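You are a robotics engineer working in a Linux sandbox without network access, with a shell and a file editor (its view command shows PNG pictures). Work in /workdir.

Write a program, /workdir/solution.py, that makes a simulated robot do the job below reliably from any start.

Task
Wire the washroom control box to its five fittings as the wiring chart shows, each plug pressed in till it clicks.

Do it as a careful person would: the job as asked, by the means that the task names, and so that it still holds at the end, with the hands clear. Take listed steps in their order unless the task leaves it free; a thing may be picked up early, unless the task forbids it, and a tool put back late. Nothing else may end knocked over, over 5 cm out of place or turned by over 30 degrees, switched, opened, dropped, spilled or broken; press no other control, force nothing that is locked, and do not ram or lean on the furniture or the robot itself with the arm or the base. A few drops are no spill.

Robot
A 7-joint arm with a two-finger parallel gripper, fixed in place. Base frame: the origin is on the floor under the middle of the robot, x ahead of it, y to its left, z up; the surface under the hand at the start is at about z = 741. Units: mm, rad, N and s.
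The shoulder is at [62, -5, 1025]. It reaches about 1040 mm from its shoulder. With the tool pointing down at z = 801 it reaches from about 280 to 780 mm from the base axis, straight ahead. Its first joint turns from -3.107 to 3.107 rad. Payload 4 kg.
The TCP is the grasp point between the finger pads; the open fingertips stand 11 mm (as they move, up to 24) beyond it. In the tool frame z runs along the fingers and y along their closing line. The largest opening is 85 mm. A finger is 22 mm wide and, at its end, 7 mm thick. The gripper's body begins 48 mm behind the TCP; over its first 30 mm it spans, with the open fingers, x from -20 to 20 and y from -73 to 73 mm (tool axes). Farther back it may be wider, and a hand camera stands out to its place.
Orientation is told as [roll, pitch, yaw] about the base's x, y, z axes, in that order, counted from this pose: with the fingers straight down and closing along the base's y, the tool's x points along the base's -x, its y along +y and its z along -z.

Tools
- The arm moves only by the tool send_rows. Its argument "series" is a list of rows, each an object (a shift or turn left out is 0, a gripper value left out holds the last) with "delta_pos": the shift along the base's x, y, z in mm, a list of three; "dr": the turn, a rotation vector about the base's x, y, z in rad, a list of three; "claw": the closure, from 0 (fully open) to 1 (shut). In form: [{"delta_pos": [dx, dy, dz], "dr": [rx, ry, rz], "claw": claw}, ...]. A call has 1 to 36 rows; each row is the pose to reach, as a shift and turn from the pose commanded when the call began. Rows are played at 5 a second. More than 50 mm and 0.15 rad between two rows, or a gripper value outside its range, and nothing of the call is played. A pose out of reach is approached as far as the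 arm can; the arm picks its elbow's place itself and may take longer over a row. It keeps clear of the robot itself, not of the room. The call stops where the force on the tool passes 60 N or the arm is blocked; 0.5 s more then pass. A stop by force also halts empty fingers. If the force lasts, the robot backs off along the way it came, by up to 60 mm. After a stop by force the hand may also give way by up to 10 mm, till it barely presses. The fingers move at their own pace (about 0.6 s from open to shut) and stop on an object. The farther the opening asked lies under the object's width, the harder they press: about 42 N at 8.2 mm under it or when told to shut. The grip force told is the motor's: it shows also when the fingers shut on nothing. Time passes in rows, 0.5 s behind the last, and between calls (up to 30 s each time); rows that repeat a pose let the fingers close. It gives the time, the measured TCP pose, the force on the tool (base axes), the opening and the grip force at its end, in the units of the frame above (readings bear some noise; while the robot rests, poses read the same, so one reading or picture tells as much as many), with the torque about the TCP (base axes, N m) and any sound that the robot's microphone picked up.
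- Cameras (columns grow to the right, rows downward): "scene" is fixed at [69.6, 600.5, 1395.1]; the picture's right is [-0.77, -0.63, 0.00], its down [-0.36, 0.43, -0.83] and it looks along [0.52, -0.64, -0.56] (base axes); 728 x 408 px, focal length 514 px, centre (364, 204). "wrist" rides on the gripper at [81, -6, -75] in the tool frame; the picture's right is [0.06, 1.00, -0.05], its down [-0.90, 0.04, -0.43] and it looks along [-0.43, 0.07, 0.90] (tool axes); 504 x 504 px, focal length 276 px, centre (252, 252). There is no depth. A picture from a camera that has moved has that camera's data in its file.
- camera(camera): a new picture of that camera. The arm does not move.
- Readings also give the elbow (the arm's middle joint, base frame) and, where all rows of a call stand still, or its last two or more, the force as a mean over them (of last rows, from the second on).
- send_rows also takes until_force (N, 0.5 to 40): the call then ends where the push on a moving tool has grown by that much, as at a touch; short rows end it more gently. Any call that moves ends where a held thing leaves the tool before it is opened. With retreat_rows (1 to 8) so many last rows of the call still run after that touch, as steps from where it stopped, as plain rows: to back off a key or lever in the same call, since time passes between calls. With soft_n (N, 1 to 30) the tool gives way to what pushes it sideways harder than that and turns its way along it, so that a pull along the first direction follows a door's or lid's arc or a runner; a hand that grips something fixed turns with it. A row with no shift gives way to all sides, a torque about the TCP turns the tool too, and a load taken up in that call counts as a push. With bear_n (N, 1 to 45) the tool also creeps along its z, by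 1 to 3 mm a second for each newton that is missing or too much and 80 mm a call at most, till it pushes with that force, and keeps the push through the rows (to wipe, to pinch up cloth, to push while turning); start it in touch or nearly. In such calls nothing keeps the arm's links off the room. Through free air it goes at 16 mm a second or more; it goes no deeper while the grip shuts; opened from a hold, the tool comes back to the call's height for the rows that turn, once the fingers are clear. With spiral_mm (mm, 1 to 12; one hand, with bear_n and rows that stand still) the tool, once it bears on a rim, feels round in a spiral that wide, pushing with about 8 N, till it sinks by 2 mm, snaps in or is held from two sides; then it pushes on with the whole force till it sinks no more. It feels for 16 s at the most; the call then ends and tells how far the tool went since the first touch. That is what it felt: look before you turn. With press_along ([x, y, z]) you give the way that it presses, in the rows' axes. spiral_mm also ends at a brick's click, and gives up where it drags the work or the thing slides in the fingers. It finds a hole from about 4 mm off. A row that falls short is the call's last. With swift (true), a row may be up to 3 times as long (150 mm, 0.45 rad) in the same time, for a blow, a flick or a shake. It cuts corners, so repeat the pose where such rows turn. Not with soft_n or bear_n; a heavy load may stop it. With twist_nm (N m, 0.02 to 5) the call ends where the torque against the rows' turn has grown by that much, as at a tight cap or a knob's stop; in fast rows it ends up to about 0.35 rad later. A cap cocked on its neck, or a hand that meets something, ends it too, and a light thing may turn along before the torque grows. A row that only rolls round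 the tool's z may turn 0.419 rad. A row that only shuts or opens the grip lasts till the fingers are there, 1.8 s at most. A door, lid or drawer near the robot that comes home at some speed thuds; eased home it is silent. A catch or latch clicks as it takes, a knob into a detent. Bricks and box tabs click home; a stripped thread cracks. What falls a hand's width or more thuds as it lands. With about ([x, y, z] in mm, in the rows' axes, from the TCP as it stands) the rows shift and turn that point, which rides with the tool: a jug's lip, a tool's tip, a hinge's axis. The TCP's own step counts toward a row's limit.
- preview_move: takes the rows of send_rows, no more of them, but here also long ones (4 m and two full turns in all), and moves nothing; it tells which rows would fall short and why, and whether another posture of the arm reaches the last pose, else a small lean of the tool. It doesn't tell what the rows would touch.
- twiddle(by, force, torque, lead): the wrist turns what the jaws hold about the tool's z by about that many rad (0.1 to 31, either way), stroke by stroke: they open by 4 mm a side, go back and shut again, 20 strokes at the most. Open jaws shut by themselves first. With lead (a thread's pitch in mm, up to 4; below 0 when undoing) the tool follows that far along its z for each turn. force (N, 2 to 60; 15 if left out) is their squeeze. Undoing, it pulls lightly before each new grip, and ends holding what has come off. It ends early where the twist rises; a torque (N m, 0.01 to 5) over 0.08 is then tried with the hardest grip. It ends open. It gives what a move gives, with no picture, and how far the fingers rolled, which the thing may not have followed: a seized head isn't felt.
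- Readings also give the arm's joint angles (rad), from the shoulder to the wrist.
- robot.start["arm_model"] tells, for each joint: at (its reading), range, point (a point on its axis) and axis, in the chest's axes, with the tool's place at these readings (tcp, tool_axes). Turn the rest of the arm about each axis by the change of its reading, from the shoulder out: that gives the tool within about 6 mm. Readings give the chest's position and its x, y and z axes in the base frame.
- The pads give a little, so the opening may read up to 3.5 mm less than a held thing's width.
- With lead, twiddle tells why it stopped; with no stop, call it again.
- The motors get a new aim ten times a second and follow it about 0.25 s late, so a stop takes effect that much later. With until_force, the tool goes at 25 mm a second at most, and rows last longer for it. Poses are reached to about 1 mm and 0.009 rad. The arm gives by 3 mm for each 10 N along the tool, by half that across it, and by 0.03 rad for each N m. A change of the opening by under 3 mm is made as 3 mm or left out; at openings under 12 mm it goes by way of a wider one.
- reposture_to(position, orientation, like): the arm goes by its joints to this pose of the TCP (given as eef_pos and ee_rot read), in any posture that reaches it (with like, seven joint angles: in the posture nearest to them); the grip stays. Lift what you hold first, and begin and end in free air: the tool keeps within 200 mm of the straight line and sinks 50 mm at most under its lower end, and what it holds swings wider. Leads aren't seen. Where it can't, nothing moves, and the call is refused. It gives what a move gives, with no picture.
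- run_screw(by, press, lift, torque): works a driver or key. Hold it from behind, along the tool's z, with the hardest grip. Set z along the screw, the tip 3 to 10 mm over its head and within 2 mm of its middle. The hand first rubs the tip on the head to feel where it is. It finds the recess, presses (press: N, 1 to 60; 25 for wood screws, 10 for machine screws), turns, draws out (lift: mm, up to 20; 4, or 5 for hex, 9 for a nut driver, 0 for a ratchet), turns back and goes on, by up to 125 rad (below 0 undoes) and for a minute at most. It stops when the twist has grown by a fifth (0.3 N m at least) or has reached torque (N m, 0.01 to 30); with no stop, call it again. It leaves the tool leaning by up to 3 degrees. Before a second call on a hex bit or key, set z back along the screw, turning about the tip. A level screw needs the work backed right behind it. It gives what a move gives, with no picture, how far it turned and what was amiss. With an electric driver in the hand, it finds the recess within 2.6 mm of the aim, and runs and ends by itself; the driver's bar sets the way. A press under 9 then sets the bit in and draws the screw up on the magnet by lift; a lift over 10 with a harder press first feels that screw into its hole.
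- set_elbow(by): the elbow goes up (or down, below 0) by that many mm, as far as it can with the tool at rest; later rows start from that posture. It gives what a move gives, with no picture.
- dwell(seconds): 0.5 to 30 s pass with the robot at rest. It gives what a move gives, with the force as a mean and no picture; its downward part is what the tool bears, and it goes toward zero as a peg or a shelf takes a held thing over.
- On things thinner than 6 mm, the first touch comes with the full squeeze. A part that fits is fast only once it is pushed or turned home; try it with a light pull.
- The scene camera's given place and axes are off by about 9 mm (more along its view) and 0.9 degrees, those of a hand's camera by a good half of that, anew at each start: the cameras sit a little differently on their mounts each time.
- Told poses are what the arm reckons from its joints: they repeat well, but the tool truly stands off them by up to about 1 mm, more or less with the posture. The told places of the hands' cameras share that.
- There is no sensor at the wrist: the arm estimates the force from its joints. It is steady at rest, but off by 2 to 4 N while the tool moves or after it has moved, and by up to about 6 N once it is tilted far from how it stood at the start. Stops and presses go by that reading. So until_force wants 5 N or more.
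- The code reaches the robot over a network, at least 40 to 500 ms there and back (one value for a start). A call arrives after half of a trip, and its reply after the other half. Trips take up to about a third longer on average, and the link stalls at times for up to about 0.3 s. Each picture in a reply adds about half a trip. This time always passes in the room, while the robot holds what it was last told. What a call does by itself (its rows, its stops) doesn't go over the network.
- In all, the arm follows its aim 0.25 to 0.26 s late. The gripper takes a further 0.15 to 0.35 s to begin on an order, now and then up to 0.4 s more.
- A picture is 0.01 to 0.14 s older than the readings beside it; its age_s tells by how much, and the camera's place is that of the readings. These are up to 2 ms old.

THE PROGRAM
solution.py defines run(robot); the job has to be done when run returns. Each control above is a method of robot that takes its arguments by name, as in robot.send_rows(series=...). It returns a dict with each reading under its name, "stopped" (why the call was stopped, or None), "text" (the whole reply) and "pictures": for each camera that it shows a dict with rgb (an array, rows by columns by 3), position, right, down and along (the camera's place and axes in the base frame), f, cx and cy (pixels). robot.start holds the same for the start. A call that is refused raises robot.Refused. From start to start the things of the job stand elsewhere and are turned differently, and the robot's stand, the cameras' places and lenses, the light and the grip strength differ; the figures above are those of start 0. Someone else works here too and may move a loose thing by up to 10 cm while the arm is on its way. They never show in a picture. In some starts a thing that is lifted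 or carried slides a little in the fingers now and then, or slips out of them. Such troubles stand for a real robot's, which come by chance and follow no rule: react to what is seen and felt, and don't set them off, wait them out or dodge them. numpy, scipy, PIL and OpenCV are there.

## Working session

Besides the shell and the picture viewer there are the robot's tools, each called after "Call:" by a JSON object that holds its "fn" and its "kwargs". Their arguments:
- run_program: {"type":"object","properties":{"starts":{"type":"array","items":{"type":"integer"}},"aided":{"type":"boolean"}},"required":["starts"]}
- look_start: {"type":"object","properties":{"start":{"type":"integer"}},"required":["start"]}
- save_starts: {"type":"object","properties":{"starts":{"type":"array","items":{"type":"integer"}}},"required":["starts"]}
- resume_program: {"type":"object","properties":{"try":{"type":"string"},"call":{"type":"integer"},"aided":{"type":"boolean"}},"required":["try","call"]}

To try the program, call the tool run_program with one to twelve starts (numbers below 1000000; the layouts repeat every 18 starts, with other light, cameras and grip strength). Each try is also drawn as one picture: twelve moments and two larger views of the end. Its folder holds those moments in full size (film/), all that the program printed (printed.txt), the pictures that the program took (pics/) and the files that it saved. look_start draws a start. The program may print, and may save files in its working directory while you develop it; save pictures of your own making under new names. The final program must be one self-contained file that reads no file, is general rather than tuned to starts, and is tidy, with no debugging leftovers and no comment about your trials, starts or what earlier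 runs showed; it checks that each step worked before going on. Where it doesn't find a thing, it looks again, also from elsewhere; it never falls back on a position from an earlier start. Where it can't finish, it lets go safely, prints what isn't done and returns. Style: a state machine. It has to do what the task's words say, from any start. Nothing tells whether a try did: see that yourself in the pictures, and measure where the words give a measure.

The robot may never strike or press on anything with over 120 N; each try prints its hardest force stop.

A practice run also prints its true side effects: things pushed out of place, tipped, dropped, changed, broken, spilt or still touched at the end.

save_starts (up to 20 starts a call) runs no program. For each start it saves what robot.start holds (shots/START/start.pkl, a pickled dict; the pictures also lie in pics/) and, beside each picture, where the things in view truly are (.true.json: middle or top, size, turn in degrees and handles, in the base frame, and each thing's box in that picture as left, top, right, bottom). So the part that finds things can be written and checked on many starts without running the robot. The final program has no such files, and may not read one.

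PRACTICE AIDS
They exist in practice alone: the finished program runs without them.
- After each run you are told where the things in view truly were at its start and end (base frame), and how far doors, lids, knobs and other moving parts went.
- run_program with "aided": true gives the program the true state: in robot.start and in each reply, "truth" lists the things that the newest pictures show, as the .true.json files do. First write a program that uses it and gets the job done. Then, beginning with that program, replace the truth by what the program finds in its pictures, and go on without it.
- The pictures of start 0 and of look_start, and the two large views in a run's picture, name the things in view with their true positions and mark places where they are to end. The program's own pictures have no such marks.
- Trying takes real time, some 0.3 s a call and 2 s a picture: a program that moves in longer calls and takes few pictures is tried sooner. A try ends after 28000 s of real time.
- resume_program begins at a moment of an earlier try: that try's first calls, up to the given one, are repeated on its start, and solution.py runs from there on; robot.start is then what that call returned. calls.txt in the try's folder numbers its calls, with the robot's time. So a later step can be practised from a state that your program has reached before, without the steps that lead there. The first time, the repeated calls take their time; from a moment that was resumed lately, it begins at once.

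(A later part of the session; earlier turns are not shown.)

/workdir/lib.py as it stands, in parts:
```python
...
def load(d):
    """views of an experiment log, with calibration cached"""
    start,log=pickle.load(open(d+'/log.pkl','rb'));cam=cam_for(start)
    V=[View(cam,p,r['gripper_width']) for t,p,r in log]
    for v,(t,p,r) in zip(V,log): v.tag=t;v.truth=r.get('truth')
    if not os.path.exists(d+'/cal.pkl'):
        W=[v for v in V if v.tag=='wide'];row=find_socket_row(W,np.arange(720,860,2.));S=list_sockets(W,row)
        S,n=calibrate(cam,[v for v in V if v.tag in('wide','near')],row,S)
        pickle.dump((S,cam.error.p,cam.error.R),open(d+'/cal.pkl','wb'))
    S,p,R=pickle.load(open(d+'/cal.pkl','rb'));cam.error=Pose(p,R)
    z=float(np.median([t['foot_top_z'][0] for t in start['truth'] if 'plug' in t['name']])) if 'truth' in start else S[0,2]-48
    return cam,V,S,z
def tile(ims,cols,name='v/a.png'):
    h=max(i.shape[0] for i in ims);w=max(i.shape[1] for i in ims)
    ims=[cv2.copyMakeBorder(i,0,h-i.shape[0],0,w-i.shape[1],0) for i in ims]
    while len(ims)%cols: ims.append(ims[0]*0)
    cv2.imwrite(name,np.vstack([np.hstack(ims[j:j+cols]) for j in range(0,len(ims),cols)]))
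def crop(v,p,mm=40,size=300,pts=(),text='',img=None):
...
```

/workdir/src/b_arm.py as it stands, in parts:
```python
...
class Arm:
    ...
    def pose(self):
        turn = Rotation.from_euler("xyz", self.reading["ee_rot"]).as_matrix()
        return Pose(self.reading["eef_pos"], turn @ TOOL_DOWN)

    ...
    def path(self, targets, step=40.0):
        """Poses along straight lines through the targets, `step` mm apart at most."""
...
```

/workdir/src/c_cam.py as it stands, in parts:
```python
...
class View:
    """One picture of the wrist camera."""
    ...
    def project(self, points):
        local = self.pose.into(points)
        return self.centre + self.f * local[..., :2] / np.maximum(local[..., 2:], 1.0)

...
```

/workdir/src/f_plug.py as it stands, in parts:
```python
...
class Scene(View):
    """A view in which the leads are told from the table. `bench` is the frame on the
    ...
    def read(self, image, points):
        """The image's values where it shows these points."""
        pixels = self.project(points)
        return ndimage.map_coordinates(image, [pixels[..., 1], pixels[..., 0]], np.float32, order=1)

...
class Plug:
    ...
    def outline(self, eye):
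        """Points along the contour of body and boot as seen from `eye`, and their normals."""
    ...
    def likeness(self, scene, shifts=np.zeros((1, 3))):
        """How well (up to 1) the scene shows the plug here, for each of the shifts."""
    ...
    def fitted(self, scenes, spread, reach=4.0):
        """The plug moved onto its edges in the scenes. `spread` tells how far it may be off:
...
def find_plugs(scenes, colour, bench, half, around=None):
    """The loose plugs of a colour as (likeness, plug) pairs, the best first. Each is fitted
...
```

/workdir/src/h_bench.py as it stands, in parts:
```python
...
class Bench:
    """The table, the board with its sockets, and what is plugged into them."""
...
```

```bash
cd /workdir && cut -c1-210 runs/012_start9/out.txt; tail -8 runs/012_start2/out.txt| cut -c1-200; echo; grep -v '^     \.' runs/012_start5/out.txt | cut -c1-200 | head -70
```

```text
54s #0-12 cpu 2 find_sockets>READ_CHART [739.2 437.3 794.6] [ 714.1 -175.3  794.5] [-2.3 -0.5  1.6]
60s #12-13 cpu 3 read_chart>FEEL_TABLE {'red': [3, 0], 'green': [4, 2], 'blue': [6, 9], 'yellow': [7, 8], 'black': [5, 1]}
     . rows {'until_force': 6} t 89.9 F [0.7 1.6 0. ] open 15.1 None stopped in row 19: the force on the tool changed by as much  
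90s #13-17 cpu 0 feel_table>CHOOSE 747.9 46.6
90s #17-17 cpu 2 choose>INSPECT black->1 [-97.4  15.8   5.3] yaw -41 slope -1.7 roll 6
112s #17-20 cpu 1 inspect>PICK [-97.4  15.6   7.4] yaw -40 slope 0.0 roll 0 | true-est [-0.8  0.3 -0.3] yaw -40.0 slope 0 GRASP True open 25 at [-1.  -0.  -2.4] z [0.25, -0.0, -0.97] y [0.0, 1.0, 0.0]
129s #20-21 cpu 0 pick>CARRY open 14.3 | true-est [ 0.8 -0.  -0.3] yaw -40.0 slope 0
141s #21-22 cpu 0 carry>INSERT | true-est [ 0.7  1.  -0.3] yaw -3.0 slope 2
     . rows {'until_force': 7} t 148.8 F [-0.4  1.9 -2.1] open 14.3 None stopped in row 10: the force on the tool changed by as much  depth 2.5
     . rows {'bear_n': 28} t 157.5 F [-0.2  0.8 -1.8] open 14.3 snap stopped in row 3: it sank and bears again, or is held from t depth 8.5
158s #22-22 cpu 0 insert>RELEASE 
     . rows {'until_force': 15} t 159.6 F [-1.1  1.1 -1.3] open 14.3 None stopped in row 6: the force on the tool changed by as much a depth 8.4
164s #22-22 cpu 0 release>CHOOSE 
180s #22-26 cpu 2 choose>INSPECT black->5 [-100.4  -42.9    6.4] yaw -67 slope -0.4 roll 11
199s #26-29 cpu 0 inspect>PICK [-100.4  -43.2    7.1] yaw -69 slope 0.0 roll 0 | true-est [-1.6 -0.4 -0.1] yaw -68.0 slope 0 GRASP True open 24 at [-1.  -0.  -2.4] z [0.25, 0.0, -0.97] y [0.0, 1.0, 0.0]
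218s #29-30 cpu 0 pick>CARRY open 14.3 | true-est [-1.  -0.5 -0.1] yaw -68.0 slope 0
226s #30-31 cpu 0 carry>INSERT | true-est [0.  0.4 0.8] yaw -2.0 slope 2
     . rows {'until_force': 7} t 234.1 F [-0.2  1.1 -2.1] open 14.3 None stopped in row 11: the force on the tool changed by as much  depth 3.6
Traceback (most recent call last):
  File "solution.py", line 1367, in run
    try: job.run()
         ~~~~~~~^^
  File "solution.py", line 1011, in run
    state = getattr(self, state.name.lower())()
  File "solution.py", line 1355, in g
    st['tag']=name;n0=len(log);t0=time.process_time();nxt=f();x=''
                                                          ~^^
  File "solution.py", line 1252, in insert
    home = self.clicked() or (self.depth() > 2 and self.push(42))
                                                   ~~~~~~~~~^^^^
  File "solution.py", line 1233, in push
    self.arm.move(self.arm.aim.shifted(self.bench.row.R @ [22, 0, 4]), step=1.5, until_force=force)
    ~~~~~~~~~~~~~^^^^^^^^^^^^^^^^^^^^^^^^^^^^^^^^^^^^^^^^^^^^^^^^^^^^^^^^^^^^^^^^^^^^^^^^^^^^^^^^^^
  File "solution.py", line 179, in move
    return self.play(poses + poses[-1:] * rest, opening, **options)
           ~~~~~~~~~^^^^^^^^^^^^^^^^^^^^^^^^^^^^^^^^^^^^^^^^^^^^^^^
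  File "solution.py", line 157, in play
    self.reading = self.robot.send_rows(series=rows, **options)
                   ~~~~~~~~~~~~~~~~~~~~^^^^^^^^^^^^^^^^^^^^^^^^
  File "solution.py", line 1342, in send_rows
    def send_rows(s,**k): return s.note(robot.send_rows(**k),'rows',k)
                                        ~~~~~~~~~~~~~~~^^^^^
Refused: 42 is not a number from 0.5 to 40

END [1] {'black': 2}
           ~~~~~~~~~~~~^^
Refused: 42 is not a number from 0.5 to 40

END [0, 3] {'red': 2, 'black': 1}

54s #0-12 cpu 2 find_sockets>READ_CHART [691.4 395.9 792. ] [ 731.2 -215.6  792.6] [ 0.8 -0.9 -4.9]
61s #12-13 cpu 3 read_chart>FEEL_TABLE {'red': [3, 0], 'green': [4, 2], 'blue': [6, 9], 'yellow': [7, 8], 'black': [5, 1]}
91s #13-17 cpu 0 feel_table>CHOOSE 743.8 48.4
91s #17-17 cpu 2 choose>INSPECT yellow->8 [-105.2 -140.6    8.9] yaw 41 slope -1.2 roll 2
115s #17-20 cpu 1 inspect>PICK [-105.5 -141.1    9.5] yaw 40 slope -0.4 roll 2 | true-est [-1.  -0.9 -1.3] yaw 40.0 slope 0 GRASP True open 25 at [-1.  -0.  -1.2] z [0.36, -0.03, -0.93] y [-0.0, 1.0, 
127s #20-21 cpu 0 pick>CARRY open 14.4 | true-est [ 0.1 -0.7 -1.3] yaw 40.0 slope 0
133s #21-22 cpu 0 carry>INSERT | true-est [ 0.8 -0.1 -1.1] yaw 4.0 slope 3
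145s #22-22 cpu 0 insert>RELEASE 
151s #22-22 cpu 0 release>CHOOSE 
166s #22-26 cpu 2 choose>INSPECT yellow->7 [-142.4  -68.9    8.9] yaw 48 slope -0.2 roll 4
183s #26-29 cpu 1 inspect>PICK [-142.9  -69.5    9.4] yaw 46 slope -0.8 roll 0 | true-est [-1.2 -0.8 -1.2] yaw 46.0 slope 0 GRASP True open 24 at [-1.  -0.  -2.4] z [0.25, -0.01, -0.97] y [0.0, 1.0, -
196s #29-30 cpu 0 pick>CARRY open 14.4 | true-est [-0.8 -1.  -1.2] yaw 46.0 slope 0
202s #30-31 cpu 0 carry>INSERT | true-est [-0.9 -1.1 -1.4] yaw 4.0 slope 3
217s #31-31 cpu 0 insert>RELEASE 
224s #31-31 cpu 0 release>CHOOSE 
239s #31-35 cpu 2 choose>INSPECT red->3 [-52.8  82.9  10. ] yaw 30 slope -1.0 roll 0
256s #35-38 cpu 1 inspect>PICK [-52.7  82.5  10. ] yaw 30 slope -2.3 roll 0 | true-est [-1.2 -1.4 -1.8] yaw 30.0 slope -2 GRASP True open 24 at [-1.  -0.  -2.4] z [0.25, -0.0, -0.97] y [0.0, 1.0, -0.0
269s #38-39 cpu 0 pick>CARRY open 14.4 | true-est [-0.5 -1.4 -1.8] yaw 30.0 slope -2
275s #39-40 cpu 0 carry>INSERT | true-est [ 0.3 -1.  -2.1] yaw 4.0 slope 3
287s #40-40 cpu 0 insert>RELEASE 
294s #40-40 cpu 0 release>CHOOSE 
309s #40-44 cpu 2 choose>INSPECT red->0 [-42.8 157.9   9. ] yaw 19 slope 0.3 roll -4
332s #44-47 cpu 1 inspect>PICK [-42.4 157.6   9.5] yaw 19 slope -0.2 roll 2 | true-est [-1.2 -1.1 -1.3] yaw 19.0 slope 0 GRASP True open 24 at [-1.  -0.1 -2.4] z [0.25, -0.03, -0.97] y [0.0, 1.0, -0.0
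346s #47-48 cpu 0 pick>CARRY open 14.4 | true-est [-0.2 -1.3 -1.3] yaw 19.0 slope 0
357s #48-49 cpu 0 carry>INSERT | true-est [ 0.4 -0.2 -1.6] yaw 4.0 slope 2
371s #49-49 cpu 0 insert>RELEASE 
378s #49-49 cpu 0 release>CHOOSE 
392s #49-53 cpu 1 choose>INSPECT black->5 [-115.9  -30.1    8.2] yaw -28 slope -0.1 roll -1
411s #53-56 cpu 1 inspect>PICK [-116.1  -30.3    7.2] yaw -28 slope 0.0 roll 0 | true-est [ 0.1 -1.3  1. ] yaw -28.0 slope 0 GRASP True open 24 at [-1.   0.  -2.4] z [0.25, 0.0, -0.97] y [-0.0, 1.0, 0
428s #56-57 cpu 0 pick>CARRY open 14.4 | true-est [-1.8 -1.2  1. ] yaw -28.0 slope 0
433s #57-58 cpu 0 carry>INSERT | true-est [-2.2 -1.  -0. ] yaw 4.0 slope 2
446s #58-58 cpu 0 insert>RELEASE 
452s #58-58 cpu 0 release>CHOOSE 
467s #58-62 cpu 1 choose>INSPECT black->1 [-96.   54.7   8.5] yaw -43 slope -0.8 roll -1
483s #62-65 cpu 1 inspect>PICK [-96.3  54.7   7.2] yaw -43 slope 0.0 roll 0 | true-est [ 0.4 -1.5  1. ] yaw -44.0 slope -1 GRASP False open 21 at [-12.   -0.    3.6] z [0.48, 0.0, -0.88] y [-0.0, 1.0,
502s #65-66 cpu 0 pick>LAY_DOWN open 14.4 | true-est [-2.  -0.9  1. ] yaw -44.0 slope -1
519s #66-66 cpu 0 lay_down>INSPECT black->1 [-189.1  -50.6    8.1] yaw 4 slope 0.1 roll 0
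542s #66-69 cpu 1 inspect>PICK [-188.7  -36.6   11.5] yaw -76 slope -3.0 roll 16 | true-est [ 1.4 -0.1 -1.2] yaw -77.0 slope 0 GRASP False open 21 at [ 0.1 -0.6 -2.1] z [0.3, -0.26, -0.92] y [-0.0, 0.
563s #69-70 cpu 0 pick>LAY_DOWN open 15.2 | true-est [ 1.7 -1.1 -1.2] yaw -77.0 slope 0
576s #70-70 cpu 0 lay_down>INSPECT black->1 [-259.9  -40.    12.9] yaw 4 slope 0.0 roll 0
596s #70-73 cpu 0 inspect>CHOOSE 
610s #73-77 cpu 1 choose>INSPECT black->1 [-186.2    6.    10.7] yaw -82 slope 0.7 roll -5
627s #77-80 cpu 1 inspect>PICK [-186.7    6.2   10.7] yaw -83 slope 2.3 roll 5 | true-est [1.1 0.2 0.4] yaw -81.0 slope 0 GRASP True open 24 at [-1.  -0.2 -2.4] z [0.25, -0.08, -0.97] y [0.0, 1.0, -0.
652s #80-81 cpu 0 pick>CHOOSE open 24.4 | true-est [-0.5  0.4  0.4] yaw -81.0 slope 0
668s #81-85 cpu 1 choose>INSPECT black->1 [-186.7    6.    10.5] yaw -82 slope 0.3 roll -4
688s #85-88 cpu 1 inspect>PICK [-186.8    6.    10.3] yaw -82 slope 0.8 roll 10 | true-est [0.9 0.4 0.8] yaw -81.0 slope 0 GRASP False open 21 at [14.  -0.4 -2.2] z [0.23, -0.16, -0.96] y [0.0, 0.99, 
709s #88-89 cpu 0 pick>LAY_DOWN open 14.4 | true-est [-0.1  0.7  0.8] yaw -81.0 slope 0
723s #89-89 cpu 0 lay_down>INSPECT black->1 [-189.6   70.4   11.6] yaw 4 slope 0.1 roll -0
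742s #89-92 cpu 1 inspect>PICK [-207.7   55.    12.2] yaw -95 slope -0.3 roll 22 | true-est [ 0.4 -0.3 -2. ] yaw 264.0 slope 0 GRASP False open 21 at [-0.  -0.9 -2.1] z [0.25, -0.37, -0.89] y [-0.0, 0
764s #92-93 cpu 0 pick>LAY_DOWN open 15.2 | true-est [ 1.5 -1.2 -2. ] yaw 264.0 slope 0
777s #93-93 cpu 0 lay_down>INSPECT black->1 [-209.8  119.    13. ] yaw 4 slope 0.3 roll -0
796s #93-96 cpu 0 inspect>CHOOSE 
813s #96-100 cpu 1 choose>INSPECT green->4 [-114.5 -239.2    9.1] yaw 13 slope -0.1 roll 4
831s #100-103 cpu 1 inspect>PICK [-114.8 -239.4    9.2] yaw 12 slope -0.2 roll 2 | true-est [-0.7 -1.5 -1. ] yaw 11.0 slope 0 GRASP True open 20 at [-1.   0.1  1.2] z [0.25, -0.04, -0.97] y [0.0, 1.0,
845s #103-104 cpu 0 pick>CARRY open 14.4 | true-est [ 0.1 -1.4 -1. ] yaw 11.0 slope 0
859s #104-105 cpu 0 carry>INSERT | true-est [-0.1 -1.1 -1.3] yaw 4.0 slope 2
873s #105-105 cpu 0 insert>RELEASE 
880s #105-105 cpu 0 release>CHOOSE 
895s #105-109 cpu 1 choose>INSPECT green->2 [ -83.2 -278.3    8.1] yaw -53 slope 0.4 roll 5
912s #109-112 cpu 1 inspect>PICK [ -84.1 -278.8    7.2] yaw -52 slope 0.0 roll 0 | true-est [ 0.7 -1.3  1. ] yaw -52.0 slope 0 GRASP True open 24 at [-1.   0.  -2.4] z [0.25, -0.0, -0.97] y [0.0, 1.0,
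930s #112-113 cpu 0 pick>CARRY open 14.4 | true-est [-1.5 -1.2  1. ] yaw -52.0 slope 0
951s #113-114 cpu 0 carry>INSERT | true-est [-1.8 -0.4  0.4] yaw 4.0 slope 2
970s #114-114 cpu 0 insert>RELEASE 
976s #114-114 cpu 0 release>CHOOSE 
991s #114-118 cpu 1 choose>INSPECT blue->6 [-66.6 292.    8.5] yaw 11 slope 0.1 roll 2
1014s #118-121 cpu 1 inspect>PICK [-66.8 291.5   9.5] yaw 12 slope -0.5 roll -0 | true-est [-0.1 -1.5 -1.4] yaw 11.0 slope 0 GRASP False open 15 at [-101.4  -11.2   -9.9] z [0.01, 0.01, -1.0] y [-0.15
1029s #121-122 cpu 0 pick>LAY_DOWN open 3.3 | true-est [ 0.9 -1.3 -1.4] yaw 11.0 slope 0
1044s #122-122 cpu 0 lay_down>INSPECT blue->6 [-169.6  309.7   12.1] yaw 4 slope -0.2 roll 0
1065s #122-125 cpu 1 inspect>PICK [-168.   298.3    9.3] yaw -0 slope 0.7 roll -4 | true-est [ 0.6 -1.7 -1.2] yaw 0.0 slope 0 GRASP True open 24 at [-1.   0.2 -2.4] z [0.25, 0.07, -0.97] y [0.0, 1.0, 
1081s #125-126 cpu 0 pick>CARRY open 14.4 | true-est [ 1.  -1.3 -1.2] yaw 0.0 slope 0
```

```bash
cd /workdir && python3 - <<'EOF'
s=open('lib.py').read()
s=s.replace("    V=[View(cam,p,r","""    if 'rgb' not in log[0][1]:
        F=sorted(glob.glob(d+'/pics/*_wrist.png'),key=lambda f:int(f.split('/')[-1].split('_')[0]))[1:]
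        if len(F)!=len(log): print('pics',len(F),'log',len(log))
        log=log[:len(F)]
        for f,l in zip(F,log): l[1]['rgb']=cv2.imread(f)[...,::-1]
    V=[View(cam,p,r""")
s=s.replace("    return cam,V,S,z\n","    if os.path.exists(d+'/table.pkl'): z,cam.half=pickle.load(open(d+'/table.pkl','rb'))\n    return cam,V,S,z\n")
s+='''
def bench_for(cam,S,z):
    b=Bench(S);b.table=z;b.half=getattr(cam,'half',7.2);return b
'''
open('lib.py','w').write(s)
EOF
cat > p.py <<'EOF'
import sys,glob,cv2,numpy as np
# p.py rundir cols scale idx,idx,a-b [y0,y1,x0,x1]
d,cols,sc=sys.argv[1],int(sys.argv[2]),float(sys.argv[3])
d=d if '/' in d else sorted(glob.glob(f'runs/*_start{d}'))[-1]
F=sorted(glob.glob(d+'/pics/*_wrist.png'),key=lambda f:int(f.split('/')[-1].split('_')[0]))[1:]
I=[i for t in sys.argv[4].split(',') for i in range(int(t.split('-')[0]),int(t.split('-')[-1])+1)]
ims=[]
for i in I:
    im=cv2.imread(F[i])[::-1,::-1]
    if len(sys.argv)>5:
        a=list(map(int,sys.argv[5].split(',')));im=im[a[0]:a[1],a[2]:a[3]]
    im=cv2.resize(im,None,fx=sc,fy=sc,interpolation=cv2.INTER_CUBIC if sc>1 else cv2.INTER_AREA);cv2.putText(im,f'{i}',(3,14),0,.5,(255,0,255),1);ims.append(im)
while len(ims)%cols: ims.append(ims[0]*0)
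cv2.imwrite('v/a.png',np.vstack([np.hstack(ims[j:j+cols]) for j in range(0,len(ims),cols)]))
EOF
ls runs/012_start5/pics | wc -l; awk '/^483s/,/^596s/' runs/012_start5/out.txt | grep '^     \.' | cut -c1-150; awk '/^1081s/,0' runs/012_start5/out.txt | cut -c1-130 | grep -v "^  File\|^    [a-z~]\|^      " | tail -42; python3 p.py 5 4 .92 58-60,63,65,67,69,71
```

```text
324
     . refused it found no way there; nothing moved
     . rows {'until_force': 8} t 573.0 F [-1.3  0.1  0.1] open 14.8 None stopped in row 16: the force on the tool changed by as much  
1081s #125-126 cpu 0 pick>CARRY open 14.4 | true-est [ 1.  -1.3 -1.2] yaw 0.0 slope 0
1101s #126-127 cpu 0 carry>INSERT | true-est [-0.3 -0.5 -1.6] yaw 4.0 slope 1
     . rows {'until_force': 7} t 1108.0 F [-0.2  0.5 -0.4] open 14.4 None stopped in row 9: the force on the tool changed by as mu
     . rows {'bear_n': 28} t 1112.3 F [-3.   0.   0.6] open 14.4 snap stopped in row 3: it sank and bears again, or is held from t
1112s #127-127 cpu 0 insert>RELEASE 
     . rows {'until_force': 15} t 1114.5 F [-1.   0.1 -0.8] open 14.4 None stopped in row 7: the force on the tool changed by as m
1119s #127-127 cpu 0 release>CHOOSE 
1134s #127-131 cpu 1 choose>INSPECT blue->9 [-120.1  228.     8.5] yaw 79 slope -0.6 roll -5
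1151s #131-134 cpu 1 inspect>PICK [-120.6  227.9    9.8] yaw 79 slope -3.3 roll -5 | true-est [-1.4 -0.9 -1.7] yaw 79.0 slope 0 GR
1162s #134-135 cpu 0 pick>CARRY open 14.4 | true-est [-0.4 -0.9 -1.7] yaw 79.0 slope 0
1189s #135-136 cpu 0 carry>INSERT | true-est [-0.1 -1.3 -1.8] yaw 4.0 slope 6
     . rows {'until_force': 7} t 1196.3 F [-0.5  0.3 -0.6] open 14.4 None stopped in row 11: the force on the tool changed by as m
     . rows {'bear_n': 28} t 1212.3 F [-1.7  1.  -0.6] open 14.4 snap stopped in row 3: it sank and bears again, or is held from t
1212s #136-136 cpu 0 insert>RELEASE 
     . rows {'until_force': 15} t 1214.4 F [-0.7  0.2 -0.8] open 14.4 None stopped in row 6: the force on the tool changed by as m
1219s #136-136 cpu 0 release>CHOOSE 
1234s #136-140 cpu 1 choose>INSPECT black->1 [-73.9 -21.3  20.7] yaw 75 slope -0.2 roll -5
1248s #140-143 cpu 1 inspect>PICK [-75.7 -27.5   9.9] yaw -102 slope 14.5 roll -20 | true-est [-2.5  0.8  7.9] yaw 4.0 slope -35 G
1256s #143-144 cpu 0 pick>CHOOSE open 39.2 | true-est [-2.5  0.8  7.9] yaw 4.0 slope -35
1272s #144-148 cpu 1 choose>INSPECT black->1 [-73.2 -21.   19.9] yaw 75 slope 0.0 roll -3
1287s #148-151 cpu 1 inspect>PICK [-70.8 -23.3  18.1] yaw -127 slope 29.6 roll 21 | true-est [-0.1 -0.4 -2.2] yaw 4.0 slope -35 GR
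1300s #151-152 cpu 0 pick>CHOOSE open 21.5 | true-est [-0.1 -0.9 -2.2] yaw 4.0 slope -35
1316s #152-156 cpu 1 choose>INSPECT black->1 [-58.5 -24.5   8.6] yaw 67 slope -0.3 roll 2
1332s #156-159 cpu 1 inspect>PICK [-62.  -22.9  17.7] yaw 40 slope -25.1 roll 31 | true-est [-0.6 -2.5 -0.6] yaw 19.0 slope -26 GR
1345s #159-160 cpu 0 pick>LAY_DOWN open 0.0 | true-est [-0.6 -2.4 -0.6] yaw 19.0 slope -26
     . rows {'until_force': 8} t 1358.2 F [-0.9  0.   1.3] open 0.0 None stopped in row 12: the force on the tool changed by as mu
1364s #160-160 cpu 0 lay_down>INSPECT black->1 [-190.3   69.6   41.1] yaw 4 slope -0.5 roll 0
1492s #160-160 cpu 1 inspect>CHOOSE 
1660s #160-160 cpu 1 choose>CHECK 
Traceback (most recent call last):
ValueError: need at least one array to concatenate

END [0, 2, 3, 4, 5, 6, 7, 8, 9] {'yellow': 2, 'red': 2, 'black': 19, 'green': 2, 'blue': 3}
```

View /workdir/v/a.png

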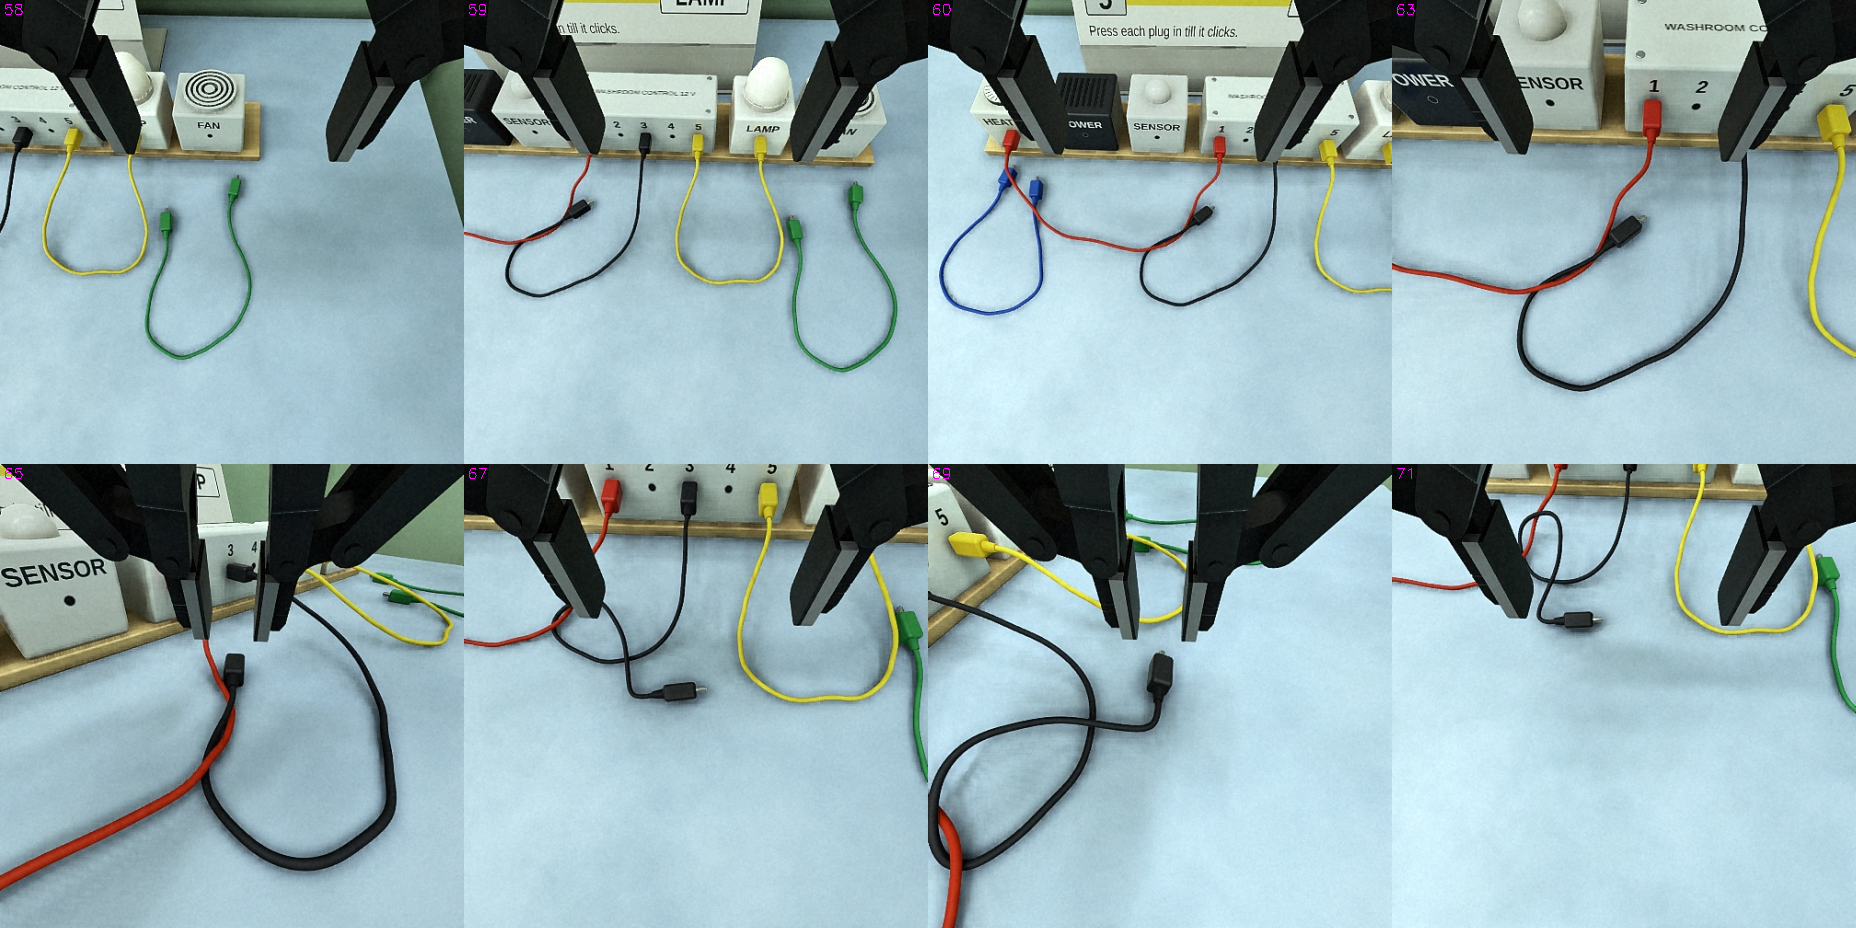

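```bash
cd /workdir && awk '/^627s/,/^652s/' runs/012_start5/out.txt | cut -c1-250; awk '/^1364s/,/^1492s/' runs/012_start5/out.txt | cut -c1-150 | sort | uniq -c | sort -rn | head -5; grep -c refused runs/012_start5/out.txt; awk '$2>627 && $2<655' runs/012_start5/calls.txt | tr '\n' ';'; cat > t14.py <<'EOF'
from lib import *
cam,V,S,z=load('runs/012_start5');b=bench_for(cam,S,z);ims=[]
for i in (53,66,77,140,156):
    SC=[Scene(v,b.frame) for v in V[i:i+4]]
    t=min([t for t in SC[1].truth if t['name']=='black plug'],key=lambda t:np.linalg.norm(SC[1].project(t['centre'])-252))
    s,p=find_plugs(SC[:3],'black',b.frame,b.half,np.array(t['centre']))[0];q=p.fitted(SC[:3],(2,2,2,.2,.2,.2,.3),2.5)
    for sc in SC: ims.append(crop(sc,np.array(t['centre']),34,232,[(q.outline(sc.pose.p)[0],(0,255,255))],f'{i} {q.likeness(sc)[0]:.2f}'))
    for sc in SC: ims.append(crop(sc,np.array(t['centre']),34,232,img=(255*(sc.rgb[...,::-1]/255)**.6).astype(np.uint8)))
tile(ims,8)
EOF
python3 t14.py
```

```text
627s #77-80 cpu 1 inspect>PICK [-186.7    6.2   10.7] yaw -83 slope 2.3 roll 5 | true-est [1.1 0.2 0.4] yaw -81.0 slope 0 GRASP True open 24 at [-1.  -0.2 -2.4] z [0.25, -0.08, -0.97] y [0.0, 1.0, -0.09]
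652s #80-81 cpu 0 pick>CHOOSE open 24.4 | true-est [-0.5  0.4  0.4] yaw -81.0 slope 0
      1 1492s #160-160 cpu 1 inspect>CHOOSE 
      1 1364s #160-160 cpu 0 lay_down>INSPECT black->1 [-190.3   69.6   41.1] yaw 4 slope -0.5 roll 0
1
258 627.3 s reposture_to;259 627.7 s camera;260 630.4 s send_rows;261 641.0 s reposture_to;262 642.5 s send_rows;263 642.9 s camera;264 646.6 s send_rows;265 648.2 s send_rows;266 649.9 s send_rows;267 652.0 s send_rows;268 653.3 s send_rows;
```

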